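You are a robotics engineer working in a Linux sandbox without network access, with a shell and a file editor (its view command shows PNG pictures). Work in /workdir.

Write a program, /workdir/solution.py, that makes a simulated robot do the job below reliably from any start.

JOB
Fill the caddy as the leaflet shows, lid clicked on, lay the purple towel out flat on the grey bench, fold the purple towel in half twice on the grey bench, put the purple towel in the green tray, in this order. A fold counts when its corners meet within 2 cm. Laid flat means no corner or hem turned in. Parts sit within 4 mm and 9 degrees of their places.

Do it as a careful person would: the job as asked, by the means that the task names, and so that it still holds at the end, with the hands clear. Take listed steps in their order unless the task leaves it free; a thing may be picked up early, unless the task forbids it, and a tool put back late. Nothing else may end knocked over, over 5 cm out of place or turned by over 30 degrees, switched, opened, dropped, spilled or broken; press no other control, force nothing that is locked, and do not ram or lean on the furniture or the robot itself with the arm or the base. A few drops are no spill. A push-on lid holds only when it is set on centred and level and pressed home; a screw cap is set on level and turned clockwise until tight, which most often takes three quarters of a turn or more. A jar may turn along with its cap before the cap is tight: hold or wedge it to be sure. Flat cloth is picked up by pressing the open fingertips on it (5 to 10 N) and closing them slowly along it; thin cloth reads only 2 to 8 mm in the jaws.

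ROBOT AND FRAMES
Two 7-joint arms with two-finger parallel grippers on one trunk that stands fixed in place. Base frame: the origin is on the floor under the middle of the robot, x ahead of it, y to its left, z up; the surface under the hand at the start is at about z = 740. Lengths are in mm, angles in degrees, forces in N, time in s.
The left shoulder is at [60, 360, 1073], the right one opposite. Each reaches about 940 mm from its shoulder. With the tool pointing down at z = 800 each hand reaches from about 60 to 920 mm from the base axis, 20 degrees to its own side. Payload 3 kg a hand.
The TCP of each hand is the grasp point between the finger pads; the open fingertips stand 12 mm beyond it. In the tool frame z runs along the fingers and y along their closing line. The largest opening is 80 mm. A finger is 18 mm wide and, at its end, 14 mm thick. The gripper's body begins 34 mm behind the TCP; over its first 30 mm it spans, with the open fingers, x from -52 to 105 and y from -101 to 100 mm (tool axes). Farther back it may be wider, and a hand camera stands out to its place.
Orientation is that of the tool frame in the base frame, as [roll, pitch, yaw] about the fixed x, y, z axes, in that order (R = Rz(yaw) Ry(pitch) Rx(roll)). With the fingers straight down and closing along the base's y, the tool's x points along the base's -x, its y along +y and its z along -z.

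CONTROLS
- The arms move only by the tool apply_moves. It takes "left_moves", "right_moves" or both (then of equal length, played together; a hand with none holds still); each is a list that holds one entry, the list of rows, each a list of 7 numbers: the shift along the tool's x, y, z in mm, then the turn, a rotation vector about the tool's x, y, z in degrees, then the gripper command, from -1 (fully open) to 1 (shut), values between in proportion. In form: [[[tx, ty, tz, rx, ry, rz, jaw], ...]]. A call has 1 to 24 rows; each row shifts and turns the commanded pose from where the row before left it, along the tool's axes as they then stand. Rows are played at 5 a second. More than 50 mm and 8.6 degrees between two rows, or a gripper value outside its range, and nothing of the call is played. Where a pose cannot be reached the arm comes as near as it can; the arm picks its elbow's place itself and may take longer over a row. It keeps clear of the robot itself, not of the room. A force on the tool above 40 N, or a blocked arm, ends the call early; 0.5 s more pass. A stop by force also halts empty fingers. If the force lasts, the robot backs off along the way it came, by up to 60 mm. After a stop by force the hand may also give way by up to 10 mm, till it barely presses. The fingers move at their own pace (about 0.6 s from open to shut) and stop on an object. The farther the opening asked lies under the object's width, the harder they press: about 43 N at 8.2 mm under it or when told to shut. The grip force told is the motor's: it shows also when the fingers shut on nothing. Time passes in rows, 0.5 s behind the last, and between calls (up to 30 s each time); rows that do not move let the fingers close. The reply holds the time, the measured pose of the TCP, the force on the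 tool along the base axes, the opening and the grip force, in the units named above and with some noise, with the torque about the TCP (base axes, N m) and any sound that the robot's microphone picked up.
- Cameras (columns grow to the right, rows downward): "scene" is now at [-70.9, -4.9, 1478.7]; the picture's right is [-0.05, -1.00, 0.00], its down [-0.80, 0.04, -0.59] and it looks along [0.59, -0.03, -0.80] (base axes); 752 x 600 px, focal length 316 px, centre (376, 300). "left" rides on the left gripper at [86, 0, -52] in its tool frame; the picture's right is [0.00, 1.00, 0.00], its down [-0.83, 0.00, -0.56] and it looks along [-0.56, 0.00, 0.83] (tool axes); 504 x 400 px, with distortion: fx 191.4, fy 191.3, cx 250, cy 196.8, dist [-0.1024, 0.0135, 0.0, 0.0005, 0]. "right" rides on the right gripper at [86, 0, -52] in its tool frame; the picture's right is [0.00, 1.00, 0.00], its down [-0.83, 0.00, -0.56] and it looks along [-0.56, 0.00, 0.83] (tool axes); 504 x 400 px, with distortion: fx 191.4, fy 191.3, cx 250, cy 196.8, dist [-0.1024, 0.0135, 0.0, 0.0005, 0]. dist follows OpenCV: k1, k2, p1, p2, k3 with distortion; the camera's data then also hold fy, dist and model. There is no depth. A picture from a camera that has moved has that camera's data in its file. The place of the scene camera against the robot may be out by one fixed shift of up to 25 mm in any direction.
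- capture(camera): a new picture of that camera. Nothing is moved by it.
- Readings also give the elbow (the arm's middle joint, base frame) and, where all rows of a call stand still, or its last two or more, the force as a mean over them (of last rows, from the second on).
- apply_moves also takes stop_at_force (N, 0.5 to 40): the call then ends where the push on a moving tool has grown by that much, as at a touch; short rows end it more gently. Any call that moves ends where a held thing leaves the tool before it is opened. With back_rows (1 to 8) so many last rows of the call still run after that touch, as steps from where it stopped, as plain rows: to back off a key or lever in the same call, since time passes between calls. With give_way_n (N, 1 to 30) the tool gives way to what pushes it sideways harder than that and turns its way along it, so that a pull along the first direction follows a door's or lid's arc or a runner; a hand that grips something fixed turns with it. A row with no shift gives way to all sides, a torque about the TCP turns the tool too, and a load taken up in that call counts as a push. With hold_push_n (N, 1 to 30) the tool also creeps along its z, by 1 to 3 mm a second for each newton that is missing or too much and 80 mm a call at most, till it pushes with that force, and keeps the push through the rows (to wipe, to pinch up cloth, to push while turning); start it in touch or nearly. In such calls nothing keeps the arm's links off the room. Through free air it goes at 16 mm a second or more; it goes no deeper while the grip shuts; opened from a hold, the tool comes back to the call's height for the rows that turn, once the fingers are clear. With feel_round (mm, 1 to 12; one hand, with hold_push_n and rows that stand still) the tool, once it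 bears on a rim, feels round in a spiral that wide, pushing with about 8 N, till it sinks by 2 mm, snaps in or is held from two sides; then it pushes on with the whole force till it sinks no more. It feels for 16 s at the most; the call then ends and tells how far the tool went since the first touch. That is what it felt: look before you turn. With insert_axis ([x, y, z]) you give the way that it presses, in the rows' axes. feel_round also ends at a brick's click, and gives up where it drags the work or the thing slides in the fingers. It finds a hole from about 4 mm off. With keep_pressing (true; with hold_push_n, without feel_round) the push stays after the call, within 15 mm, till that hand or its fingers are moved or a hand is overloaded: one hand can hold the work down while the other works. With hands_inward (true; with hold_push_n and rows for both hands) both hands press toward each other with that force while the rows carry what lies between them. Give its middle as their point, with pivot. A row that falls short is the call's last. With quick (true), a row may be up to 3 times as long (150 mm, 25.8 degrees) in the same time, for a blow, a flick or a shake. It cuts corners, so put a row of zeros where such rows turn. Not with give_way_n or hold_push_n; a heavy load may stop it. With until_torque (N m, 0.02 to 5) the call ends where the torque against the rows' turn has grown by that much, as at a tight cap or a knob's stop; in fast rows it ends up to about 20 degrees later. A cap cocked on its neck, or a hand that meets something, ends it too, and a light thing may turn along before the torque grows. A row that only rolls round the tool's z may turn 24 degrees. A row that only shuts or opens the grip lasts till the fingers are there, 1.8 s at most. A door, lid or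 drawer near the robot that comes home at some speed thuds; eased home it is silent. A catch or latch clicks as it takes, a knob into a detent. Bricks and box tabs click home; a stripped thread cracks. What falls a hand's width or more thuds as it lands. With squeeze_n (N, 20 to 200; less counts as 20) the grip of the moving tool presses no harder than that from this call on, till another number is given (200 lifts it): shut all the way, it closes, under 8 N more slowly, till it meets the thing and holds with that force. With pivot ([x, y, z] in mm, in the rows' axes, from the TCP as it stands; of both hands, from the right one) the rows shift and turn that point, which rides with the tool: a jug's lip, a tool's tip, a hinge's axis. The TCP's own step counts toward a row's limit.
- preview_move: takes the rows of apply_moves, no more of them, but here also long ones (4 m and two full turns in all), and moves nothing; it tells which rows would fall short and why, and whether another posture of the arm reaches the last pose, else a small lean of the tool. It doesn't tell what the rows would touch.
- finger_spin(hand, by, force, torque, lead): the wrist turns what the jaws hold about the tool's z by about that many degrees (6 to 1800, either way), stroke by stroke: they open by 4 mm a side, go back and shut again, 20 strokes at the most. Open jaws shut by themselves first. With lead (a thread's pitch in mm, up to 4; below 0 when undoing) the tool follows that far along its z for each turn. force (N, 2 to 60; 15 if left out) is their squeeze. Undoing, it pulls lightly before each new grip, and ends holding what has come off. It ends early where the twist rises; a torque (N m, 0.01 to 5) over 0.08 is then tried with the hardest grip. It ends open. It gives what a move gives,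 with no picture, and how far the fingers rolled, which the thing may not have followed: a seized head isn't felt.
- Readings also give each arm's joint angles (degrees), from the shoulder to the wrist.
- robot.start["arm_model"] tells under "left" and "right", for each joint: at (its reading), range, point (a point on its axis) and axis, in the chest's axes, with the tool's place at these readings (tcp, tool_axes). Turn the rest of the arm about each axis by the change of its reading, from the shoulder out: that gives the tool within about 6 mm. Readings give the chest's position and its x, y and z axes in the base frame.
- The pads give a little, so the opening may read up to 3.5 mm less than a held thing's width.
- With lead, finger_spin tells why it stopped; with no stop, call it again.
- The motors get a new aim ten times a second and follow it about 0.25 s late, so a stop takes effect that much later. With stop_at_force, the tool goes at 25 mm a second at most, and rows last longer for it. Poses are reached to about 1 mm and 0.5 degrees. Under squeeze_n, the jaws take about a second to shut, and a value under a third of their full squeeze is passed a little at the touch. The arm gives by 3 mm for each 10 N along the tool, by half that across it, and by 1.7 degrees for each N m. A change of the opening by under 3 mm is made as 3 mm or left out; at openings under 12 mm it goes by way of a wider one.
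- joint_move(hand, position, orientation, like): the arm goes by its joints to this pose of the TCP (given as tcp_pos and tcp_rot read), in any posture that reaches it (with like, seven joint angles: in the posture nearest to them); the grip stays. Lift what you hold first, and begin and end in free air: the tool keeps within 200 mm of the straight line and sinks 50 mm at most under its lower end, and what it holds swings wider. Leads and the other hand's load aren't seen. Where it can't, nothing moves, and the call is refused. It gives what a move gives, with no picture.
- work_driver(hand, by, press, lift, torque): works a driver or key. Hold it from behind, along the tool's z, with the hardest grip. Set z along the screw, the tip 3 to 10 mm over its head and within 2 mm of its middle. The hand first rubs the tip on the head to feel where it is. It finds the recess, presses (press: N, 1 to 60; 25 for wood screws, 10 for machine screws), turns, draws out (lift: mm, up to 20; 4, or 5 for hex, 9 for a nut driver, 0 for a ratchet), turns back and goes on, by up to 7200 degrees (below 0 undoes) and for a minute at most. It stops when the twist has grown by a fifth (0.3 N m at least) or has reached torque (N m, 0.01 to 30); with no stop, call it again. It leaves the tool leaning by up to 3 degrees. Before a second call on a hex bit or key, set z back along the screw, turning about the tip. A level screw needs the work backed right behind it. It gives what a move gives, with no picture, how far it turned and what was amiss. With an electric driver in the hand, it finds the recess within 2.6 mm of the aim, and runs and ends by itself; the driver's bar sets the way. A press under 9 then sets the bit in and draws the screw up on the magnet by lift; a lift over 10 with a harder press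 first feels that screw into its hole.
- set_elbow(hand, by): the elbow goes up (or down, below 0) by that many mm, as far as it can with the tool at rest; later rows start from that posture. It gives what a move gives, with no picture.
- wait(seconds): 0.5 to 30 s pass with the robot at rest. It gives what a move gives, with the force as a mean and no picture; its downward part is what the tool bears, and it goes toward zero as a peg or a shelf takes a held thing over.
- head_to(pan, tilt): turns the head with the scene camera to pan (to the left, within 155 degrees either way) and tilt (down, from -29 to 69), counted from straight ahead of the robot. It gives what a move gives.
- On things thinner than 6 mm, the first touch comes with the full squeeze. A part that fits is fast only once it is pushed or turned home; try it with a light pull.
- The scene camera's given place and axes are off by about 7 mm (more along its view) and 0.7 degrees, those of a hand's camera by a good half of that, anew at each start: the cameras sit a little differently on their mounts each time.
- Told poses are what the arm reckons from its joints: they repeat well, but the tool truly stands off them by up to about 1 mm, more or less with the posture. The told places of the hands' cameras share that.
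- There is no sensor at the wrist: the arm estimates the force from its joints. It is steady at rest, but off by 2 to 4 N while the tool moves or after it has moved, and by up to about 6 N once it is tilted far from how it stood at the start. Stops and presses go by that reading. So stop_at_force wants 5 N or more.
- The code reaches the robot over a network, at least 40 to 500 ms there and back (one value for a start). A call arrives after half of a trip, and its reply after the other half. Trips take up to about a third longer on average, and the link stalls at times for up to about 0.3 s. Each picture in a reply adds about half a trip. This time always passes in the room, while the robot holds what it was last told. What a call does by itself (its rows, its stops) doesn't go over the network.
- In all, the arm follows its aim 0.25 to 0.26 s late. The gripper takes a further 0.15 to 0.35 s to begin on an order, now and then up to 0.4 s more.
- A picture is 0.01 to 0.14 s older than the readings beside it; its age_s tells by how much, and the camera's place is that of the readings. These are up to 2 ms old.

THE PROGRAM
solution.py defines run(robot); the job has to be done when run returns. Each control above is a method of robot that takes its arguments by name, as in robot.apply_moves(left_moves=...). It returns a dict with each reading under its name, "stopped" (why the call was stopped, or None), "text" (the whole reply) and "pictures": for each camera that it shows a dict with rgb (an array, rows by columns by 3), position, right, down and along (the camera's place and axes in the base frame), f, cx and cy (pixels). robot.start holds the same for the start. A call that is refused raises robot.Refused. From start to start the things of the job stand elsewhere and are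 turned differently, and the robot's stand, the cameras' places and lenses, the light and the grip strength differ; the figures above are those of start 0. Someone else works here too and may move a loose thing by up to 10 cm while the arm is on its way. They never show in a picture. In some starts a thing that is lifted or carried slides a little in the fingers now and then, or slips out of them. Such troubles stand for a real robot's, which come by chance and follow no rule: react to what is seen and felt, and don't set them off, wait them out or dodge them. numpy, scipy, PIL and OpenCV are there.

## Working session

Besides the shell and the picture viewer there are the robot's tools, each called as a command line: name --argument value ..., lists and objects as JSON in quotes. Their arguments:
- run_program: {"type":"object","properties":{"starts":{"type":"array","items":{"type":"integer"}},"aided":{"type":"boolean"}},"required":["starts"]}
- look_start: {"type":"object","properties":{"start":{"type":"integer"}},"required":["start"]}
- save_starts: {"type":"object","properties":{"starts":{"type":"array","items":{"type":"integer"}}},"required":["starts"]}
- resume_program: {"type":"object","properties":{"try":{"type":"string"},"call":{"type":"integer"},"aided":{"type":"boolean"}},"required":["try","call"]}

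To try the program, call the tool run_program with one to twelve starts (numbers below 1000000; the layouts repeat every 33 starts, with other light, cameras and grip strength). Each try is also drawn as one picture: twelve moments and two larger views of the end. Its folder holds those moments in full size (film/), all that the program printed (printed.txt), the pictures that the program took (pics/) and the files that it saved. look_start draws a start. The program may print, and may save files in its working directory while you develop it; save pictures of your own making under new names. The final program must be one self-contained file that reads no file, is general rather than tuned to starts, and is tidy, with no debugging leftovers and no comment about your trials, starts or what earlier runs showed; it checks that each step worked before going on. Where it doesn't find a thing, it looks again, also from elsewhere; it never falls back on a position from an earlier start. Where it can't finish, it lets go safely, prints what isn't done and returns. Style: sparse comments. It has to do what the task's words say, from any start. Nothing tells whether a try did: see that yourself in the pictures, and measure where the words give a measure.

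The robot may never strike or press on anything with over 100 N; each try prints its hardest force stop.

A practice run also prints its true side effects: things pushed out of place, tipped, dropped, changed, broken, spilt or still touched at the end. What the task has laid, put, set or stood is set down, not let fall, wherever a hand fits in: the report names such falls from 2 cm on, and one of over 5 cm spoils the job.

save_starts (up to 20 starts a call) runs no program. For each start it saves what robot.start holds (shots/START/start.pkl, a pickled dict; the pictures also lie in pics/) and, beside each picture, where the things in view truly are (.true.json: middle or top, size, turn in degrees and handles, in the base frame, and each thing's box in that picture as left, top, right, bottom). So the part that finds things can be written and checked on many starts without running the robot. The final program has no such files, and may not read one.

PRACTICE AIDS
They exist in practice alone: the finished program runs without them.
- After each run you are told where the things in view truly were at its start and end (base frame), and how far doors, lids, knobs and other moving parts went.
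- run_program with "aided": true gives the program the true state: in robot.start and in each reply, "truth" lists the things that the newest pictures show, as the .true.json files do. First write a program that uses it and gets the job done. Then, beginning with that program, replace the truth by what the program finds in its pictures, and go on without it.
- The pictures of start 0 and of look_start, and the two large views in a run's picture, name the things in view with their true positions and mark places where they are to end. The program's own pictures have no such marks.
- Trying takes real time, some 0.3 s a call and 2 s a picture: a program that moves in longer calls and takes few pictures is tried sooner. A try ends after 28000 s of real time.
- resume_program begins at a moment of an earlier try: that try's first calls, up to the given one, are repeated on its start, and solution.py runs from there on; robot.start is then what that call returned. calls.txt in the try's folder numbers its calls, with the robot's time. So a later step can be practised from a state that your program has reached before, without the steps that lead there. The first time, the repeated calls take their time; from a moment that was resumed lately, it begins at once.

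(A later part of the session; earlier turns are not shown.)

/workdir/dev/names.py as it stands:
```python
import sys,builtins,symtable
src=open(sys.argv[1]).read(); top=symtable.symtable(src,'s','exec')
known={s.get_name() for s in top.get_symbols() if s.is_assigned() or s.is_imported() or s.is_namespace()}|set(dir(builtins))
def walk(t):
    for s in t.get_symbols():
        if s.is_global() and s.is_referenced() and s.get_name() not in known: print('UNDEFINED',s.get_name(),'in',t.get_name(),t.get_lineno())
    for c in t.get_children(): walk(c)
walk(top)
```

```bash
cd /workdir && cat src/30_view.py src/40_room.py
```

```text
# ---------------------------------------------------------------- pictures

# Hue and saturation, or a range of saturations.
COLOURS = {"wood": (36, 0.47), "cream": (22, 0.14), "white": (45, 0.05), "leaf": (122, 0.19), "mint": (142, 0.28), "amber": (38, 0.66),
           "pink": (338, 0.18), "maroon": (5, 0.28), "red": (347, 0.60), "blue": (216, 0.28, 0.65)}
PALE = ("cream", "white")


class Piece:
    """A convex piece of a thing, or a flat mark on it."""

    def __init__(self, points, colour=None):
        self.points, self.colour = points, colour
        self.solid = np.ptp(points[:, 2]) > 0.5
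        if self.solid:
            self.faces = np.unique(ConvexHull(points).equations.round(3), axis=0)

    def hides(self, pose, eye, points):
        back = pose.inv()
        eye = back(eye)
        rays = back(points) - eye
        lengths = np.linalg.norm(rays, axis=1)
        slope = rays / lengths[:, None] @ self.faces[:, :3].T
        cuts = -(self.faces[:, :3] @ eye + self.faces[:, 3]) / np.where(slope == 0, 1e-9, slope)
        enter, leave = np.where(slope < 0, cuts, 0).max(1), np.where(slope >= 0, cuts, np.inf).min(1)
        return (enter < leave) & (enter < lengths - 4)


FINGER = [Piece(cuboid(9, 7, -9, 11) + [0, 7, 0]), Piece(np.vstack([cuboid(9, 7, -6) + [0, 10, 0], cuboid(11, 10, -26, -36) + [0, 17, 0]]))]
PALM = Piece(cuboid(21, 130, -35, -70))


class View:
    """One picture of a hand camera. The hand's mount correction is applied to its told place."""

    def __init__(self, picture, hand, tool, gap):
        self.hand, self.tool = hand, tool
        self.told = Pose(picture["position"], Rotation.from_matrix(np.array([picture[k] for k in ("right", "down", "along")]).T).as_matrix())
        self.matrix = np.array([[picture["f"], 0, picture["cx"]], [0, picture.get("fy", picture["f"]), picture["cy"]], [0, 0, 1]], float)
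        self.dist = np.array(picture.get("dist", np.zeros(5)), float)
        self.gripper = [(PALM, tool)] + [(piece, tool * Pose([0, side * gap / 2, 0], yawed(90 - 90 * side))) for side in (1, -1) for piece in FINGER]
        rgb = cv2.GaussianBlur(picture["rgb"].astype(np.float32), (0, 0), 0.6)
        hand.casts.append(self.colour_cast(rgb))
        self.rgb = rgb / np.exp(np.median(hand.casts, axis=0)).astype(np.float32)
        self.hue, self.sat, self.val = cv2.split(cv2.cvtColor(cv2.GaussianBlur(self.rgb, (0, 0), 0.7) / 255, cv2.COLOR_RGB2HSV))
        self.maps = {}

    @staticmethod
    def colour_cast(rgb):
        """Takes the commonest near-neutral tint for grey."""
        samples = rgb[:260:4, ::4].reshape(-1, 3) + 1
        tints = np.log(samples) - np.log(samples).mean(1, keepdims=True)
        grey = np.zeros(3)
        for spread in (0.25, 0.12, 0.07):
            weights = np.exp(-((tints - grey) ** 2).sum(1) / spread ** 2) * (samples.mean(1) > 25) + 1e-9
            grey = weights @ tints / weights.sum()
        return grey

    def likeness(self, colour):
        if colour not in self.maps:
            hue, *depths = COLOURS[colour]
            angle, sat = np.radians(self.hue - hue), np.clip(self.sat, depths[0], depths[-1])
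            depth, tint = self.sat * np.cos(angle) - sat, self.sat * np.sin(angle)
            self.maps[colour] = 1 / (1 + ((depth / (0.05 + 0.27 * sat)) ** 2 + (tint / (0.045 + 0.12 * sat)) ** 2) ** 2)
        return self.maps[colour]

    def camera(self, mount=None):
        mount = self.hand.mount if mount is None else mount
        return self.told * Pose(mount[:3], turn(mount[3:]))

    def rays(self, points, mount=None):
        local = self.camera(mount).inv()(points)
        return np.clip(local[..., :2] / np.maximum(local[..., 2:], 1), -2.5, 2.5)

    def pixels(self, points, mount=None):
        x, y = np.moveaxis(self.rays(points, mount), -1, 0)
        k1, k2, p1, p2, k3 = self.dist
        r = x * x + y * y
        gain = 1 + r * (k1 + r * (k2 + r * k3))
        x, y = x * gain + 2 * p1 * x * y + p2 * (r + 2 * x * x), y * gain + p1 * (r + 2 * y * y) + 2 * p2 * x * y
        return np.stack([x, y], -1) * self.matrix.diagonal()[:2] + self.matrix[:2, 2]

    def on_level(self, pixels, z):
        flat = cv2.undistortPointsIter(np.asarray(pixels, float).reshape(-1, 1, 2), self.matrix, self.dist, None, None, (3, 30, 1e-4))[:, 0]
        camera = self.camera()
        rays = np.c_[flat, np.ones(len(flat))] @ camera.R.T
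        return (camera.p + rays * ((z - camera.p[2]) / np.minimum(rays[:, 2:], -0.05)))[:, :2]

    @staticmethod
    def sample(image, pixels):
        return cv2.remap(np.asarray(image, np.float32), np.asarray(pixels, np.float32), None, cv2.INTER_LINEAR, borderMode=cv2.BORDER_REPLICATE)

    def shows(self, points, screens=()):
        """Which points are in the picture, and not behind the gripper or the screens."""
        pixels, eye = self.pixels(points), self.camera().p
        seen = np.all((pixels > 3) & (pixels < np.array(self.val.shape[::-1]) - 4), axis=-1)
        for piece, pose in [*self.gripper, *screens]:
            seen &= ~piece.hides(pose, eye, points)
        return seen

    def coloured(self, hue, spread, sat=0.25, val=0.08):
        return (np.abs(wrap(self.hue - hue)) < spread) & (self.sat > sat) & (self.val > val)

    def contour(self, piece, pose, screens):
        """Visible points on a piece's outline, with the outward directions in the picture."""
        corners = pose(piece.points)
        corners = corners[hull_order(self.rays(corners))]
        corners = np.vstack([corners, corners[:1]])
        run = vec(0, np.cumsum(np.linalg.norm(np.diff(self.pixels(corners), axis=0), axis=1) + 1e-6))
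        count = int(np.clip(run[-1] / 3, 12, 110))
        stations = (np.arange(count) + 0.5) * run[-1] / count
        points, ahead = (np.stack([np.interp(at, run, axis) for axis in corners.T], 1) for at in (stations, stations + 0.2))
        tangent = self.pixels(ahead) - self.pixels(points)
        normals = tangent[:, ::-1] * [1, -1] / (np.linalg.norm(tangent, axis=1, keepdims=True) + 1e-9)
        margin = 1.2 * normals @ self.camera().R[:, :2].T
        screens = [screen for screen in screens if screen[0] is not piece]
        seen = self.shows(np.vstack([points + margin, points - margin]), screens).reshape(2, -1).all(0)
        return points[seen], normals[seen], count

    def edges(self, piece, points, normals, reach):
        """Along each normal: how far off the likeliest edge of the piece lies, in pixels, and how well it fits."""
        span = np.ceil(np.clip(reach * self.matrix[0, 0] / norm(points.mean(0) - self.camera().p), 1.5, 14))
        steps = np.arange(-span - 2, span + 2.1, 0.5)
        lines = self.pixels(points)[:, None] + normals[:, None] * steps[:, None]
        sideways = normals[:, None, ::-1] * [1, -1]
        profile = np.log(sum(self.sample(self.rgb, lines + k * sideways) for k in (-1, 0, 1)) / 3 + 12)
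        change = profile[:, :-8] - profile[:, 8:]
        merit = np.minimum(np.linalg.norm(change, axis=2) / 0.22, 1)
        if piece.colour:
            inside = self.sample(self.likeness(piece.colour), lines)
            merit *= inside[:, :-8] * (change.sum(2) > 0 if piece.colour in PALE else 1 - 0.6 * inside[:, 8:])
        profile = np.exp(profile)
        slope = np.linalg.norm(profile[:, 2:] - profile[:, :-2], axis=2)
        before, here, after = slope[:, 2:-4], slope[:, 3:-3], slope[:, 4:-2]
        peaks = (here >= before) & (here >= after)
        ranks = peaks * merit * np.sqrt(here) * np.exp(-(steps[4:-4] / span) ** 2)
        best = np.arange(len(points)), ranks.argmax(1)
        shift = 0.25 * (before - after)[best] / np.minimum((before + after - 2 * here)[best], -1e-6)
        return steps[4:-4][best[1]] + np.clip(shift, -0.5, 0.5), merit[best] * peaks[best]


def blobs(mask, least):
    labels, count = ndimage.label(mask)
    sizes = np.bincount(labels.ravel(), minlength=count + 1)
    return [labels == i for i in np.argsort(-sizes) if i and sizes[i] >= least]


def outline(mask):
    contours = cv2.findContours(mask.astype(np.uint8), cv2.RETR_EXTERNAL, cv2.CHAIN_APPROX_NONE)[0]
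    return max(contours, key=len)[:, 0].astype(float)


def area(polygon):
    return float(cv2.contourArea(np.asarray(polygon, np.float32)))


def fit(pieces, pose, views, spread, screens=(), anchor=None, reaches=(6, 3, 1.5, 1), calibrate=False):
    """Draws a thing's outlines onto the edges in the views. Returns its pose and the share of the outline that was found.

    spread is how far it may move along and about the anchor's axes; calibrate corrects the camera's mount too."""
    anchor = anchor or Pose(pose.p)
    hand, local = views[0].hand, anchor.inv() * pose
    spread = vec(spread, [4, 4, 4, 0.4, 0.4, 0.4] if calibrate else [])
    x, score = vec(np.zeros(6), hand.mount if calibrate else []), 0.0

    def placed(x):
        return anchor * Pose(x[:3], turn(x[3:6])) * local

    for reach in reaches:
        pose, seen, merits, whole = placed(x), [], [], 0
        hiding = [*screens, *((piece, pose) for piece in pieces if piece.solid)]
        for view in views:
            found = []
            for piece in pieces:
                points, normals, count = view.contour(piece, pose, hiding)
                whole += count
                if len(points):
                    offsets, merit = view.edges(piece, points, normals, reach)
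                    found.append(np.c_[pose.inv()(points), normals, view.pixels(points) + normals * offsets[:, None]])
                    merits.append(merit)
            if found:
                seen.append((view, np.vstack(found)))
        if not seen:
            return pose, 0.0

        def misses(x):
            return np.hstack([((view.pixels(placed(x)(found[:, :3]), x[6:] if calibrate else None) - found[:, 5:]) * found[:, 3:5]).sum(1)
                              for view, found in seen])

        merit, miss = np.hstack(merits), misses(x)
        slopes = np.stack([(misses(x + 0.01 * e) - miss) / 0.01 for e in np.eye(len(x))], 1)
        step = np.zeros(len(x))
        for tolerance in (reach + 0.5, 0.5 * reach + 0.4, 0.3 * reach + 0.4, 0.2 * reach + 0.4):
            weighted = slopes.T * (merit / (1 + ((miss + slopes @ step) / tolerance) ** 2))
            step = -np.linalg.solve(weighted @ slopes + np.diag(spread ** -2), weighted @ miss + x / spread ** 2)
        x = x + step
        score = float((merit * (np.abs(miss + slopes @ step) < 1.5)).sum() / max(len(merit), 0.3 * whole))
        if calibrate:
            hand.mount = x[6:]
    return placed(x), score


# ---------------------------------------------------------------- keeping clear

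GRIPPER_BODY = np.vstack([lattice((-24, 24), (-102, 102), (-34, -34)), lattice((-31, 31), (-102, 102), (-62, -62)),
                          lattice((-54, -26), (-20, 20), (-44, -44)), lattice((70, 110), (-20, 20), (-43, -43)),
                          lattice((30, 112), (-20, 20), (-68, -68)), lattice((-54, -54), (-20, 20), (-90, -50)), ring(52, -100), ring(60, -150), ring(55, -240)])
TAME, CRAMPED = 40.0, 200.0


@functools.lru_cache(64)
def gripper_points(opening):
    finger = np.vstack([lattice((-w, w), (0, thick), (z, z), step=5) for z, w, thick in ((TIP, 9, 14), (-8, 11, 17), (-28, 13, 26))])
    finger[:, 1] += opening / 2
    return np.vstack([finger, finger * [1, -1, 1], GRIPPER_BODY])


def body_of(hand):
    return np.vstack([gripper_points(hand.opening), hand.load])


class Prism:
    """The space under some points."""

    def __init__(self, points):
        self.hull = points[hull_order(points), :2]
        self.top = float(points[:, 2].max())
        self.centre = self.hull.mean(0)
        self.radius = float(np.linalg.norm(self.hull - self.centre, axis=1).max())
        sides = [unit(across(a - b)) for a, b in zip(self.hull, np.roll(self.hull, -1, 0))]
        self.normals = np.array(sides + [toward(angle) for angle in range(0, 360, 45)])
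        self.offsets = (self.hull @ self.normals.T).max(0)

    def aside(self, points):
        return (self.normals @ points[:, :2].T - self.offsets[:, None]).max(0)

    def near(self, points, within):
        return points[(np.abs(points[:, 0] - self.centre[0]) < self.radius + within) & (np.abs(points[:, 1] - self.centre[1]) < self.radius + within)]

    def distance(self, points, most=30.0):
        points = self.near(points[points[:, 2] < self.top + most], most)
        return float(np.maximum(self.aside(points), points[:, 2] - self.top).min(initial=most))


class Room:
    """What is known to stand about, and ways for the hands that keep clear of it."""

    def __init__(self, rig):
        self.rig = rig
        right = rig.right
        self.wall = min(-540.0, right.pose(gripper_points(80))[:, 1].min() - 15, right.chain.outermost(right.joints) - 15)
        self.floors, self.seen = {}, {}
        self.things = {"robot": [Prism(ring(70, 1150) + vec(chain.shoulder[:2], 0)) for chain in rig.chains.values()]}

    def note(self, thing, pose):
        thing.pose = pose
        solids = [piece for piece in thing.pieces if piece.solid]
        self.seen[thing.name] = [(piece, pose) for piece in solids]
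        self.things[thing.name] = [Prism(pose(piece.points)) for piece in solids]

    def forget(self, name):
        self.things.pop(name, None)
        self.seen.pop(name, None)

    def screens(self, *but):
        return [screen for name, screens in self.seen.items() if name not in but for screen in screens]

    def level(self, places):
        """The height of what a thing at these places would lie on."""
        return np.max([np.full(len(places), BENCH)] + [(floor.aside(places) < 0) * floor.top for floor in self.floors.values()], axis=0)

    def obstacles(self, but=()):
        return [prism for name, prisms in self.things.items() if name not in but for prism in prisms]

    def clearance(self, points, but=(), wall=True):
        if points[:, 2].min() < BENCH + 1 or any(floor.distance(points, 2) < 1 for floor in self.floors.values()):
            return -1.0
        return min([points[:, 1].min() - self.wall - 4 if wall else 30] + [prism.distance(points) for prism in self.obstacles(but)])

    def headroom(self, poses, hand, margin, but=()):
        """The lowest height at which the tool can pass over these poses; infinite if it would meet the wall."""
        body = body_of(hand)
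        way = poses[:1] + [step for a, b in zip(poses, poses[1:]) for step in a.steps_to(b, a.count_to(b, 12, 6))]
        points = np.vstack([pose.at_height(0)(body) for pose in way])
        if points[:, 1].min() < min(self.wall + 5, poses[0](body)[:, 1].min() - 1 if poses[1:] else np.inf):
            return np.inf
        height = BENCH + margin - points[:, 2].min()
        for prism in self.obstacles(but) + list(self.floors.values()):
            near = prism.near(points, 10)
            height = max(height, prism.top + margin - near[prism.aside(near) < 10, 2].min(initial=np.inf))
        return height

    def twist(self, hand, postures):
        """How contorted and cramped the arm gets in these postures; infinite if it cannot take them or would touch the wall."""
        chain = hand.chain
        if postures is None:
            return np.inf
        slack, space = min(map(chain.slack, postures)), min(map(chain.outermost, postures)) - self.wall
        if slack < min(0, chain.slack(hand.joints) - 0.3) or space < min(0, chain.outermost(hand.joints) - self.wall - 2):
            return np.inf
        return max(max(abs(q[2]), abs(q[4]) - 55) for q in postures) + CRAMPED * (slack < 1.5 or space < 12)

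    def posture_for(self, hand, poses):
        """The least contorted posture from which these poses can be passed, and its twist."""
        best = None, np.inf
        for inward in (0, 60, 120, 220):
            q = hand.chain.posture(poses[0], inward)
            if q is not None and best[1] > abs(q[2]):
                best = min(best, (q, self.twist(hand, hand.chain.follow(q, poses[1:]))), key=lambda one: one[1])
            if best[1] < TAME:
                break
        return best

    def straight_way(self, hand, goal, then, limit, margin, but):
        start = hand.aim
        for bends in ([], [Pose(start.p, goal.R)], [Pose(goal.p, start.R)]):
            height = self.headroom([start, *bends, goal], hand, margin, but)
            if height < np.inf:
                way = [pose.at_height(max(height, pose.p[2])) for pose in (start, *bends, goal)] + [goal]
                if self.twist(hand, hand.chain.follow(hand.joints, way + then)) < limit:
                    return way
        return None

    def swings(self, hand, goal, then, limit, margin, but):
        """Ways by the joints: the pose to rise to, the pose over the goal, and the posture there."""
        chain = hand.chain
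        height = max(self.headroom([hand.aim] * 2, hand, margin, but), self.headroom([goal], hand, margin, but))
        for lifts in ((0, 0), (45, 45), (100, 100), (160, 160), (160, 45), (45, 160)) if height < np.inf else ():
            risen, over = (pose.at_height(max(height + lift, pose.p[2])) for pose, lift in zip((hand.aim, goal), lifts))
            rise, (q, twist) = chain.follow(hand.joints, [risen]), self.posture_for(hand, [over, goal, *then])
            if rise is not None and twist < limit:
                sweep = np.linspace(rise[-1], q, 30)
                clear = all(self.clearance(chain.forward(p)[0](body_of(hand)), but, False) > 0.7 * margin for p in sweep)
                if clear and self.twist(hand, sweep) < np.inf:
                    yield risen, over, q

    def travel(self, hand, goal, then=(), margin=25.0, but=(), mm=45.0, insist=True):
        """Goes up, over and down to a pose, in a posture from which the poses in then can be reached."""
        for limit in (TAME, CRAMPED, 2 * CRAMPED):
            way = self.straight_way(hand, goal, list(then), TAME if limit < 2 * CRAMPED else limit, margin, but)
            if way:
                return hand.move(*way, mm=mm)
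            for risen, over, q in self.swings(hand, goal, then, limit, margin, but):
                if hand.move(risen, mm=mm)["stopped"]:
                    return None
                reply = hand.swing(over, q)
                if reply:
                    return reply if reply["stopped"] else hand.move(goal, mm=mm)
        if insist and self.posture_for(hand, [goal, *then])[0] is not None and self.withdraw(hand):
            return self.travel(hand, goal, then, margin, but, mm, False)
        raise Trouble(f"the {hand.name} hand cannot reach {goal.p.round()}")

    def withdraw(self, hand):
        """Rises and takes an easy posture high over the bench."""
        rest = Pose(hand.chain.shoulder + [420, -90 * hand.chain.side, -20], down(0))
        q = hand.chain.posture(rest, 0)
        for height, inward in ((230, 0), (300, 0), (300, 100), (300, 100)):
            hand.move(hand.aim.at_height(max(BENCH + height, hand.aim.p[2])).shifted([0, -inward * hand.chain.side, 0]))
            hand.aim = hand.pose
            if self.twist(hand, np.linspace(hand.joints, q, 30)) < np.inf and hand.swing(rest, q):
                return True
        return False

    def park(self, hand):
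        self.travel(hand, Pose([430, 45 + hand.chain.side * 385, 1040], down(0)))

    def look_from(self, hand, poses):
        """Takes a picture from the first of these poses that can be reached, or from higher up."""
        for pose in poses:
            height = self.headroom([pose], hand, 15)
            if height < np.inf:
                try:
                    self.travel(hand, pose.at_height(max(height, pose.p[2])), margin=15)
                except Trouble:
                    continue
                return hand.look()
        raise Trouble(f"the {hand.name} hand cannot get to a place to look from")


def eye_at(point, R):
    """The tool's pose that brings its camera to this point."""
    return Pose(point - R @ [86, 0, -52], R)
```

```bash
cd /workdir && cat mk.sh sum.py r.sh; ls dev; for f in vars th xq x7 x8 x10 x11 f2 hooks aid; do echo "=== $f"; cat dev/$f.py; done
```

```text
#!/bin/bash
cd /workdir; fs=""; for f in "$@"; do fs="$fs dev/$f.py"; done; cat src/*.py dev/aid.py $fs dev/guard.py > solution.py; python3 dev/names.py solution.py && echo built; ls runs | tail -1
import sys,glob,re,collections
for p in sys.argv[1].split(','):
  for d in sorted(glob.glob('/workdir/runs/%s*'%p)):
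    L=open(d+'/out.txt').read().split('\n'); print('==',d.split('/')[-1], next((l[7:] for l in L if l.startswith('>> VAR') and 'None' not in l),''))
    n=collections.Counter(l.split()[2] for l in L if l.startswith('>> CLOSE'))
    odd={k:v for k,v in n.items() if v!=2}
    if odd: print('  looks',odd)
    last=''; wall=[]
    for l in L:
        if l.startswith('#'): last=l.split('{')[0].split(' t=')[0]
        if l.startswith('>> WALL'): wall.append(int(l.split()[-1]))
        elif l.startswith('>> CLOSE'):
            if ' False ' in l: print('  ',last.split()[0],l[3:150])
        elif l.startswith('>> SEE'):
            if '|' in l or len(sys.argv)>2: print('  ',re.sub(r'FLAT.*near \d+','FLAT',l[7:]))
        elif re.match(r'>> (END|TROUBLE|NOT THERE|MISSED|FAIL|MOVED|CLEAR|SHORT|CRASH|NOTE)|Not done',l): print('  ',last.split()[0],l[:330].replace('>> ',''))
        elif l.startswith('   !') and not re.search('snap|click|Held push|held push|pushes with',l) and (len(sys.argv)>2 or not re.search('put_in|set_down|press_lid',last) or 'thud' in l or 'left the' in l): print('  ',last,l[3:150])
        elif 'REFUSED' in l: print('  ',last,l[:120])
    print('   gaps',[l.split('pinch ')[-1] for l in L if l.startswith('GAPS')], 'wall %d'%min(wall) if wall and min(wall)<6 else '')
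#!/bin/bash
cd /workdir; date +%T; for d in runs/$1*; do echo "== $d"; grep -hE '>> (RES|NOTE|CRASH|FAIL|TROUBLE|MOVED)|   ! ' $d/out.txt | cut -c4-${2:-260}; done
60_filling_v1.txt
70_towel_v1.txt
70_towel_v2.txt
aid.py
an1.py
b1.py
b2.py
b3.py
b4.py
b5.py
c0.py
c1.py
cal1.py
cam.py
col.py
col2.py
e1.py
e2.py
e3.py
e4.py
ends.py
f1.py
f2.py
felt.py
g1.py
guard.py
h1.py
hg.py
hooks.py
k1.py
k2.py
kin.py
l1.py
lab.py
last.py
lib0.py
lib1.py
lv.py
m1.py
m2.py
m3.py
m4.py
mock.py
mont.py
mounts.pkl
names.py
o1.py
o2.py
o3.py
o4.py
o5.py
off.py
ov.py
ov1.py
ov2.py
p1.py
p2.py
pin1.py
pk.py
pv.py
q1.py
q2.py
s1.py
seq.py
sh2.py
shapes.py
show.py
sim.py
sl.py
sl2.py
st.py
t1.py
t2.py
t3.py
t4.py
t5.py
th.py
tw.py
tw2.py
v1.py
v2.py
v3.py
v4.py
v5.py
v6.py
v7.py
v8.py
vars.py
w1.py
w2.py
w3.py
w4.py
wr.py
x1.py
x10.py
x11.py
x12.py
x13.py
x2.py
x3.py
x4.py
x5.py
x6.py
x7.py
x8.py
x9.py
xc.py
xq.py
=== vars
R0 = 84
VARS = [dict(phi=9), dict(phi=9, e=-9.8, jy=2), dict(phi=9, e=-7, jy=-2)]
=== th
def tt(r=None):
    t = truth(r or LOG[-1][2], 'purple towel')
    return (np.array(t['own_corners']), t['lies_open'], t['top_z']) if t else (None, 0, 0)
def thook(name, after=None):
    f = getattr(Folding, name)
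    def g(self, *a, **k):
        old = TAG[0]; TAG[0] = (old + ' ' + name).strip()
        try:
            r = f(self, *a, **k)
            if after: after(self, r, *a)
            return r
        except (Slip, Trouble) as e:
            print('>> FAIL', TAG[0], repr(e), [h.gap for h in self.hands]); raise
        finally: TAG[0] = old
    setattr(Folding, name, g)
def ii(a): return str(np.round(a).astype(int).tolist()).replace(' ', '')
def _see(self, r, *a):
    c, lo, top = tt(); s = '%s y%.0f b%.0f a%.2f' % (ii(r.size), r.yaw, r.bluntness(), area(r.edge) / LENGTH / WIDTH)
    if c is not None:
        d = (c[:, :2] - c[1, :2]) @ r.axes
        if lo < 0.35: s += ' | PACK B%s C%s D%s z%s spread %.0f' % (ii(d[2]), ii(d[3]), ii(d[0]), ii(c[[1, 2, 3, 0], 2] - 740), max(norm(p - q) for p in d for q in d))
        elif r.size[0] < 200: s += ' | STRIP right %s left %s z%s' % (ii(d[2]), ii(d[3] - d[0]), ii(c[2:, 2] - 740)) + ' w%s ledges%s side%s' % (ii([norm(r.side(r.axes[:, 0], k * r.axes[:, 1]) - r.side(-r.axes[:, 0], k * r.axes[:, 1])) for k in (-95, 95)]), ii([r.ledge(-r.axes[:, 0], k * r.axes[:, 1]) for k in (-100, 100)]), ii([r.ledge(r.axes[:, 1], k * r.axes[:, 0]) for k in (-45, 0)]))
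        elif lo > 0.6: s += ' | FLAT %s near %.0f' % (ii(c - [self.near, self.middle, 740]), self.near)
    print('>> SEE #%d' % self.rig.n, s, lo, top - 740)
thook('see_towel', _see)
def _tray(s, r):
    t = truth(LOG[-1][2], 'green tray'); print('TRAY', r.size, t and (r.centre - t['centre'][:2], round(wrap(r.yaw - t['yaw'], 90), 1)))
thook('see_tray', _tray)
thook('unmoved', lambda s, r, h: r or print('>> MOVED'))
thook('pinch', lambda s, r, g, *a: print('GAPS', TAG[0], [h.gap for h in g]))
for n in ('spread', 'shake_out', 'fold_across', 'fold_along', 'draw_in', 'recover'): thook(n)
_c2 = Rig.call
WALL = [None]
def _live(self, control, **kw):
    r = _c2(self, control, **kw)
    if control != 'capture' and TAG[0]:
        c = tt(r)[0]
        if c is not None: print('     live', ii(c), tt(r)[2])
        if WALL[0]:
            m = self.right.chain.outermost(self.right.joints) - WALL[0].wall
            if m < 12: print('>> WALL #%d' % self.n, round(m))
    return r
Rig.call = _live

_carry = Folding.carry
def carry(self, ways, mm, least=1.3):
    if 'caddy' in self.room.floors:
        for h, w in ways.items():
            m = min(self.room.clearance(p(gripper_points(10)), ['behind']) for p in w)
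            if m < 12: print('>> CLEAR', TAG[0], h.name, round(m))
    try: return _carry(self, ways, mm, least)
    finally:
        e = max(norm(h.pose.offset_to(h.aim)[:3]) for h in ways)
        if e > 5: print('>> SHORT', TAG[0], round(e))
Folding.carry = carry
=== xq
def quick(robot):
    rig = Rig(robot); room = Room(rig); r = rig.call('capture', camera='scene'); c = truth(r, 'wooden caddy')
    C = Pose([*c['centre'][:2], 748], yawed(c['yaw'] + 90)); board = C * Pose([-105, 0, 0]); room.wall = board.p[1] - 290
    room.floors['board'] = Prism(board(cuboid(165, 120, 0))); room.floors['caddy'] = Prism(C(cuboid(50, 105, 0, 28)))
    T = Folding(rig, room); WALL[0] = room; tag('x'); return T
def cs(T):
    """true corners, ordered by own index A,B,C,D"""
    c = tt(T.rig.state)[0]
    if c is None: c = tt(T.rig.call('capture', camera='scene'))[0]
    return c[[1, 2, 3, 0]]
def strip_s(c): return 'R%s L%s' % (ii((c[1] - c[0])[:2]), ii((c[2] - c[3])[:2]))
def pack_s(c): c = c[:, :2]; return 'B%s C%s D%s =%.0f' % (*[ii(p - c[0]) for p in c[1:]], max(norm(p - q) for p in c for q in c))
def var(): return VARS[RUN - R0]
def vs(v): return str({k: w[-1] if k == "st" else w for k, w in v.items()}).replace("'", "").replace(" ", "")
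=== x7
def hang(T, e=-8.3, o=45, jy=0, phi=7):
    c = cs(T); P = c[:, :2]; od = np.argsort(P[:, 0]); n, f = od[:2], od[2:]; n = n[np.argsort(-P[n, 1])]; f = f[np.argsort(-P[f, 1])]
    ahead = unit(P[f].mean(0) - P[n].mean(0)); left = across(ahead); strokes = {}
    T.middle = max(P[:, 1].mean(), T.middle)
    for hand, i, j in zip(T.hands, f, n):
        strokes[hand] = [Pose(vec((P[i] + P[j]) / 2 - hand.chain.side * (FROM_SIDE - 1) * left + e * ahead + jy * left, BENCH + 19), down(heading(ahead) - 90 - (phi[hand is T.rig.right] if isinstance(phi, tuple) else phi)))] * 2
    T.steady = True; T.pinch(strokes, o, 3.0)
def s3(T): c = cs(T); return 'R%s L%s' % (ii(c[1] - c[0]), ii(c[2] - c[3]))
PATHS = dict(neg=[(2, 165, 15), (8, 145, 15), (35, 120, 8), (100, 76, -10), (150, 40, -22), (175, 30, -22)],
             base=[(15, 168, 15), (60, 140, 15), (160, 62, 22), (180, 26, 22)])
def fold1(T, path='neg', tw=0, scan=(), **k):
    hang(T, **k); x = T.near + 25; P = PATHS[path]
    def ab(st, tw=tw): return {h: [Pose(p.p, yawed(tw) @ p.R) for p in w] for h, w in T.abreast([(x + a, z, l) for a, z, l in st]).items()}
    T.carry(ab([(LENGTH / 2 - 25, 190, 0), (0, 190, 15)]), 20); s = 'hang ' + s3(T); a = P[-1][0]
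    for t in scan: T.carry(ab([(0, 190, 15)], t), 20); s += ' t%d ' % t + s3(T)
    if path == 'neg':
        T.carry(ab(P[:-2]), 15); s += ' | ' + strip_s(cs(T)) + ' Ax%d' % cs(T)[0, 0]; T.carry(ab(P[-2:-1]), 15); s += ' | ' + strip_s(cs(T)) + ' Ax%d' % cs(T)[0, 0]; P = P[-1:]
    T.carry(ab(P), 15); s += ' held ' + strip_s(cs(T)) + ' Ax%d' % cs(T)[0, 0]
    if path == 'neg': a -= 2; T.carry(ab([(a, 26, 22)]), 15); s += ' back ' + strip_s(cs(T)) + ' Ax%d' % cs(T)[0, 0]
    T.rig.move({hand: [(hand.aim, opening) for opening in (13, 21, 30, 30, 30)] for hand in T.hands})
    T.rig.move(ab([(a + 35, 28, 22), (a + 40, 75, 22), (a + 25, 150, 10)]), mm=12)
    return s + ' END %s top %d' % (strip_s(cs(T)), tt(T.rig.state)[2] - 740)
def run(robot):
    T = quick(robot); print('>> RES', vs(var()), fold1(T, **var()))
=== x8
def fold2(T, u=79, depth=30, opening=38, leans=(6, 12), level=12, st=((70, 90, 0), (139, 110, 5), (228, 90, 10), (253, 56, 12)), jx=0, jy=0, rot=0, out=((25, 20), (25, 80)), op=35, mm=20, name=''):
    c0 = cs(T); A, B, C, D = c0[:, :2]; hand = T.rig.right
    way = unit(A - D); far = across(way); yaw = heading(far); M = np.array([far, -way])
    end = D + (u + jx) * far - jy * way
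    T.steady = True; T.pinch({hand: T.scoop(end, way, depth, opening, leans, level, 5)}, opening, 3.9)
    def rel(o=None): c = cs(T); o = c[0, :2] if o is None else o; return 'C%s D%s' % tuple(ii(vec(M @ (c[i, :2] - o), c[i, 2] - 740)) for i in (2, 3))
    def dr(): return ii(M @ (cs(T)[0, :2] - A))
    msg = 'gap %.1f lift %s A%s' % (hand.gap, rel(hand.pose.p[:2] - u * far), dr())
    P = [leaning(Pose(vec(end + on * way, BENCH + z), down(yaw + rot * (on > 200))), way, lean) for on, z, lean in st]
    T.carry({hand: P[:-1]}, mm); msg += ' | %s A%s' % (rel(), dr())
    T.carry({hand: P[-1:]}, mm); msg += ' | held %s A%s' % (rel(), dr())
    hand.move(*[(hand.aim, op)] * 3, *[hand.aim.shifted(vec(a * way, z)) for a, z in out], mm=15)
    c = cs(T); d = (c[:, :2] - c[0, :2]) @ M.T
    return msg + ' | END B%s C%s D%s z%s A%s =%.0f top %d' % (*[ii(p) for p in d[1:]], ii(c[:, 2] - 740), dr(), max(norm(p - q) for p in d for q in d), tt(T.rig.state)[2] - 740)
def run(robot):
    T = quick(robot); print('>> RES', vs(var()), fold2(T, **var()))
=== x10
def run(robot):
    T = quick(robot); a, b = var(); s = fold1(T, **a); print('>> RES', vs(a), s[s.index('END'):])
    print('>> RES', vs(b), fold2(T, **b))
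=== x11
def drawin(T, depth=38, opening=52, leans=(10, 25), level=22, push=10, lift=60, zin=60, zend=42, on=48, u=0, op=40, mm=18, lean=0, press=0, nudge=None):
    if T.tray is None:
        t = truth(T.rig.call('capture', camera='scene'), 'green tray'); yaw = wrap(t['yaw'], 180); yaw = wrap(yaw, 90)
        T.middle = 40; T.see_tray()
    tray = T.tray; towel = T.see_towel(cs(T)[0, :2] + [80, 70], 260, 12); T.steady = True
    hand, way, inward = T.rig.left, towel.axes[:, 1], tray.axes[:, 1]
    def st(M): c = cs(T); d = (c[:, :2] - c[0, :2]) @ M; return 'B%s C%s D%s =%.0f' % (*[ii(p) for p in d[1:]], max(norm(p - q) for p in d for q in d))
    msg = st(towel.axes)
    T.pinch({hand: T.scoop(towel.side(way) + u * towel.axes[:, 0], -way, depth, opening, leans, level, 10)}, opening, 3, push); msg += ' | gap %.1f %s' % (hand.gap, st(towel.axes))
    rim = tray.size[1] / 2
    stations = [(-rim, zin)] * bool((tray.centre - hand.aim.p[:2]) @ inward > rim) + [(0, zin), (on, zend)]
    P = [hand.aim.at_height(BENCH + lift)] + [leaning(Pose(vec(tray.centre + o * inward, BENCH + z), down(tray.yaw)), inward, lean) for o, z in stations]
    T.carry({hand: P[:-2]}, mm); msg += ' | rim ' + st(tray.axes)
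    T.carry({hand: P[-2:]}, mm); msg += ' | in ' + st(tray.axes)
    if press: hand.move(*[(hand.aim.shifted([0.1 * (i % 2), 0, 0]), o) for i, o in enumerate([0] * 5 + list(np.linspace(12, op, 8)))], hold_push_n=press)
    T.let_go([hand], op); c = cs(T)
    if nudge:
        msg += ' | let go ' + st(tray.axes); msg += ' ' + tighten(T, hand, tray.axes, **nudge); c = cs(T)
    return msg + ' | END %s z%s top %d A%s' % (st(tray.axes), ii(c[:, 2] - 740), tt(T.rig.state)[2] - 740, ii((c[0, :2] - tray.centre) @ tray.axes))
def run(robot):
    T = quick(robot); print('>> RES', vs(var()), drawin(T, **var()))

def tighten(T, hand, M, u=25, o0=40, by=14, push=4, lean=6, ledge=7):
    c = cs(T); C, D = c[2], c[3]; far, left = M[:, 0], M[:, 1]
    # the right finger's inner face stays at a fixed place on the ledge
    face = D[:2] + u * far - (ledge - 4) * left
    up = Pose(vec(face, D[2] + 8), down(heading(far))); side = np.sign(up.R[:2, 1] @ left)
    def at(o): return leaning(up, left, -lean) * Pose([0, side * o / 2, -TIP])
    hand.jaws(o0); hand.move(at(o0).shifted(40 * UP), at(o0), mm=25)
    os = list(np.full(5, o0)) + list(np.linspace(o0, o0 - by, 5)) + [o0 - by] * 3
    hand.move(*[(at(o).shifted([0.1 * (i % 2), 0, 0]), o) for i, o in enumerate(os)], hold_push_n=push)
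    c = cs(T); d = (c[:, :2] - c[0, :2]) @ M; s = 'pressed B%s C%s D%s gap %.0f' % (*[ii(p) for p in d[1:]], hand.gap)
    hand.move(hand.aim.shifted(60 * UP), mm=10)
    return s
=== f2
_frun = Filling.run
def frun(self):
    try: _frun(self)
    finally:
        self.room.look_from(self.hand, [eye_at(self.caddy.pose([-40, 0, 240]), down(0, 20))])
        c = last_truth('wooden caddy'); C = Pose([*c['centre'][:2], 748], yawed(c['yaw'] + 90)); s = []
        for p in self.parts.values():
            t = last_truth(NAMES[p.name])
            s.append('%s %s' % (p.name, t and '%s t%.0f%s' % (ii(C.inv()(t['centre']) - p.seat - p.middle), t['tilt'], ' y%.0f' % wrap(t['yaw'] - c['yaw'], 360 / len(p.turns)) if p.period else '')))
        print('>> END t=%.0f' % self.hand.rig.state['t'], '; '.join(s))
        WALL[0] = self.room
Filling.run = frun
_ledge = Patch.ledge
def ledge(self, *a):
    r = _ledge(self, *a); print('LEDGE', r); return r
Patch.ledge = ledge
=== hooks
NAMES = dict(jar='hand cream jar', lid='cream jar lid', block='sanding block', bottle='nail oil bottle', file='nail file', stick='cuticle stick', brush='dusting brush', pen='dotting pen')
np.set_printoptions(precision=1, suppress=True, linewidth=200)
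def last_truth(name):
    for t in LOG[-1][2].get('truth', []):
        if t['name'] == name and 'centre' in t: return t
def ypr(R): return '%d/%d' % (heading(np.cross(R[:, 1], UP)), np.degrees(np.arctan2(R[2, 0], -R[2, 2])))
def hook(cls, name, after=None):
    f = getattr(cls, name)
    def g(self, *a, **k):
        old = TAG[0]; p = next((x for x in a if isinstance(x, Thing)), None)
        TAG[0] = ((p.name + ' ') if p else '') + name
        try:
            r = f(self, *a, **k)
            if after: after(self, r, *a)
            return r
        except Trouble as e:
            print('>> TROUBLE', TAG[0], e); raise
        except Slip:
            if name == 'carry': print('>> NOTE slip', TAG[0], self.hand.pose.p, self.hand.gap)
            raise
        finally: TAG[0] = old
    setattr(cls, name, g)
def _close(self, r, part):
    t = last_truth(NAMES[part.name]); c = last_truth('wooden caddy'); s = ''
    if t and part.pose is not None:
        s = 'err %s tilt %.1f/%s' % (part.pose(part.middle) - t['centre'], part.pose.tilt, t['tilt'])
        if part.period: s += ' yaw %.1f' % wrap(heading(part.pose.R[:, 0]) - t['yaw'] - 90, 360 if part.name == 'bottle' and self.label_known else part.period)
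        if c: s += ' true miss %s' % (np.array(t['centre']) - c['centre'] - part.seat - part.middle + [0, 0, 14])
    print('>> CLOSE', part.name, r, '%.2f' % SCORE[0], s)
SCORE = [0]
_measure = Filling.measure
def measure(self, part, views):
    r = _measure(self, part, views); SCORE[0] = r[1]
    if 'still' in TAG[0]: print('   measure', len(views), '%.2f' % r[1], r[0](part.middle) - part.pose(part.middle), 'tilt %.1f' % r[0].tilt)
    return r
Filling.measure = measure
hook(Filling, 'close_look', _close)
hook(Filling, 'calibrate', lambda s, r: print('>> MOUNT', s.hand.mount, s.caddy.pose.p))
hook(Filling, 'plan', lambda s, r, p, g: print('>> PLAN', p.name, '%.0f' % r[0], r[1] and (ypr((p.pose * r[1].tool).R), ypr((r[2] * r[1].tool).R), r[1].width, r[1].tool.p)))
FITS = []
_fit = fit
def fit(*a, **k):
    r = _fit(*a, **k); FITS.append(r[1]); return r
def _inhand(s, r, p, g, held, v, spread):
    print('>> INHAND', p.name, '%.2f/%.2f' % tuple(FITS[-2:]), 'foot', r.p - held.p, 'turn', turn_of(r.R @ held.R.T))
    if FITS[-1] > FITS[-2] + .14:
        t = last_truth(NAMES[p.name]); print('>> NOTE slid', p.name, '%.2f/%.2f' % tuple(FITS[-2:]), r(p.middle) - held(p.middle), t and v.tool.inv()(t['centre']) - held(p.middle))
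hook(Filling, 'in_hand', _inhand)
hook(Filling, 'still_there', lambda s, r, *a: r or print('>> NOT THERE'))
hook(Filling, 'pick_up', lambda s, r, p, g: r is None and print('>> MISSED', p.name))
for n in ('survey', 'find', 'find_label', 'put_in', 'set_down', 'carry', 'overlook', 'press_lid', 'lean', 'let_go', 'install', 'find_caddy'): hook(Filling, n)
_track = Filling.track_caddy
def track(self, view, screens=()):
    old = self.caddy.pose; r = _track(self, view, screens); print('   caddy', r, old.offset_to(self.caddy.pose)); return r
Filling.track_caddy = track

hook(Filling, 'disturbed', lambda s, r: r and print('>> NOTE disturbed', [p.name for p in r]))
hook(Filling, 'candidates', lambda s, r, p, v: print('>> NOTE candidates', p.name, [(q(p.middle).round().tolist(), round(q.tilt)) for q in r], last_truth(NAMES[p.name]) and (last_truth(NAMES[p.name])['centre'], last_truth(NAMES[p.name])['tilt'])))
_lower = Filling.lower_in
def lower_in(self, *a):
    n = self.hand.rig.n; r = _lower(self, *a)
    d = self.hand.pose.p - a[0].p; sw = unit(a[0].R[:2, 1]); ax = np.array([across(sw) * np.sign(across(sw) @ a[0].R[:2, 0]), sw])
    k = sum('stop_at' in l for l in open('out.txt').read().split('\n#%d ' % (n + 1))[-1].split('\n'))
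    print('>> %s' % ('NOTE' if k > 1 or not r and 'lid' not in TAG[0] else 'LOW'), 'lower_in', TAG[0], r, 'tries', k, vec(ax @ d[:2], d[2]))
    return r
Filling.lower_in = lower_in
_review = Filling.review
def review(self, views, doubt=0.35):
    old = {n: p.pose for n, p in self.parts.items()}; _review(self, views, doubt)
    for n, p in self.parts.items():
        if doubt < 1 and p.pose is not old[n]: print('>> NOTE review', n, old[n] and old[n].p, p.pose.p, last_truth(NAMES[n]) and last_truth(NAMES[n])['centre'])
Filling.review = review
_withdraw = Room.withdraw
Room.withdraw = lambda s, h: (print('>> NOTE withdraw', TAG[0]), _withdraw(s, h))[1]
=== aid


# ---- dev aids
import time, pickle
T0 = time.time()
LOG = []
TAG = ['']
_call = Rig.call
SKIP = ('t:', 'left_', 'right_', 'chest', 'head pan', 'taken', 'hardest', 'stops so')
def _traced(self, control, **kw):
    try:
        r = _call(self, control, **kw)
    except Exception as e:
        print('   REFUSED', control, e, flush=True); raise
    self.n = getattr(self, 'n', 0) + 1
    if control == 'capture':
        LOG.append((TAG[0], kw['camera'], dict(r), {k: v for k, v in self.state.items() if k not in ('pictures', 'arm_model')}))
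        return r
    if not VERBOSE[0]: return r
    hs = [h for h in ('left', 'right') if h + '_moves' in kw or kw.get('hand') == h]
    opts = {k: v for k, v in kw.items() if not k.endswith('_moves') and k not in ('hand', 'position', 'orientation', 'like')}
    s = self.state
    print('#%d' % self.n, TAG[0], control[:5], opts or '', 't=%.1f' % s['t'], 'STOP' if r.get('stopped') else '',
          *['| %s p%s f%s gap %.1f gf %.0f q%s e%d' % (h[0], s[h + '_tcp_pos'], [round(x) for x in s[h + '_wrist_force']], s[h + '_finger_gap'], s[h + '_grasp_force'], [round(x) for x in s[h + '_joint angles']], s[h + '_elbow'][1]) for h in hs], 'real %.0f' % (time.time() - T0), flush=True)
    for l in r['text'].split('\n'):
        if l.strip() and not l.startswith(SKIP) and 'joints allow' not in l: print('   !', l.split('; the commanded')[0][:400], flush=True)
    return r
VERBOSE = [True]
Rig.call = _traced
def tag(t): TAG[0] = t
def truth(r, name):
    for t in r.get('truth', []):
        if t['name'] == name and ('centre' in t or 'box' in t): return t
def save_log(name='log.pkl'): pickle.dump(LOG, open(name, 'wb'))
_init = Rig.__init__
def _resume_init(self, robot):
    if 'left_tcp_pos' not in robot.start or 'arm_model' not in robot.start:
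        st = dict(robot.wait(seconds=0.5)); st['arm_model'] = pickle.loads(bytes.fromhex(ARM_MODEL)); robot.start = st
    _init(self, robot)
Rig.__init__ = _resume_init
ARM_MODEL = '80027d71002858040000006c65667471017d7102285802000000617471035d71042847403cb5c28f5c28f647403e1eb851eb851f473fe6b851eb851eb847405560000000000047bfd33333333333334740501147ae147ae147403d70a3d70a3d7165580500000072616e676571055d7106285d71072847c064800000000000474064800000000000655d71082847c058c00000000000474058c00000000000655d71092847c064800000000000474064800000000000655d710a28474018000000000000474065c00000000000655d710b2847c064800000000000474064800000000000655d710c2847c040800000000000474066600000000000655d710d2847c06a20000000000047405dc0000000000065655805000000706f696e74710e5d710f285d71102847404e000000000000474076800000000000470000000000000000655d71112847404e000000000000474076800000000000470000000000000000655d711228474068e33333333333474071bccccccccccd47407114cccccccccd655d71132847407053333333333347406f13333333333347406cfccccccccccd655d7114284740828e666666666647404e8ccccccccccd47406189999999999a655d7115284740828e666666666647404e8ccccccccccd47406189999999999a655d711628474084f4cccccccccd47403199999999999a474040c00000000000656558040000006178697371175d7118285d71192847000000000000000047000000000000000047bff0000000000000655d711a28473fdebedfa43fe5c9473fec10624dd2f1aa470000000000000000655d711b2847bfdc2a9930be0ded473fcedc5d6388659547bfebae147ae147ae655d711c28473fdf58e219652bd4473febe5c91d14e3bd47bf79652bd3c36113655d711d2847bfe91d14e3bcd35b473fdc6a7ef9db22d1473fdbac710cb295ea655d711e28473fdf79a6b50b0f28473febdcc63f14120647bf56f0068db8bac7655d711f2847bf4d7dbf487fcb92473f6205bc01a36e2f473ff000000000000065655806000000736c6964657371205d7121288989898989898965580300000074637071225d712328474084f5999999999a4740314ccccccccccd47c050a00000000000655809000000746f6f6c5f6178657371245d7125285d71262847bff0000000000000473f33a92a3055326147bf4d7dbf487fcb92655d712728473f33a92a30553261473ff000000000000047bf6205bc01a36e2f655d712828473f4d7dbf487fcb9247bf6205bc01a36e2f47bff00000000000006565755805000000726967687471297d712a2868035d712b2847bfe6b851eb851eb847c03635c28f5c28f6473fc0a3d70a3d70a44740618fae147ae148473faeb851eb851eb847404edeb851eb851f47bfe33333333333336568055d712c285d712d2847c064800000000000474064800000000000655d712e2847c058c00000000000474058c00000000000655d712f2847c064800000000000474064800000000000655d713028474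018000000000000474065c00000000000655d71312847c064800000000000474064800000000000655d71322847c040800000000000474066600000000000655d71332847c06a20000000000047405dc000000000006565680e5d7134285d71352847404e00000000000047c076800000000000470000000000000000655d71362847404e00000000000047c076800000000000470000000000000000655d71372847c04dc0000000000047c076680000000000474072480000000000655d713828474030e6666666666647c07674cccccccccd4740743b3333333333655d713928474078a1999999999a47c076b3333333333347406ad00000000000655d713a28474078a1999999999a47c076b3333333333347406ad00000000000655d713b2847407e21999999999a47c076c3333333333347405ad9999999999a656568175d713c285d713d28470000000000000000470000000000000000473ff0000000000000655d713e28473f8999999999999a473fefff2e48e8a71e470000000000000000655d713f2847bfd832ca57a786c2473f73404ea4a8c155473feda027525460aa655d714028473f85182a9930be0e473fefff2e48e8a71e47bf4d7dbf487fcb92655d714128473fec2de00d1b717647bf8374bc6a7ef9db47bfde52bd3c361134655d714228473f85e9e1b089a027473fefff2e48e8a71e470000000000000000655d71432847bf33a92a3055326147000000000000000047bff0000000000000656568205d714428898989898989896568225d71452847407e21999999999a47c076c3333333333347401d99999999999a6568245d7146285d71472847bff0000000000000473f33a92a30553261473f33a92a30553261655d714828473f33a92a30553261473ff0000000000000470000000000000000655d71492847bf33a92a3055326147000000000000000047bff0000000000000656575752e'
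import os, re, builtins
START = int(re.search(r'start(\d+)', os.getcwd()).group(1)) if re.search(r'start(\d+)', os.getcwd()) else 0
_out = open('out.txt', 'w')
def print(*a, flush=True): builtins.print(*a, file=_out, flush=True)
RUN = int(re.search(r'(\d+)_start', os.getcwd()).group(1)) if re.search(r'(\d+)_start', os.getcwd()) else 0
```

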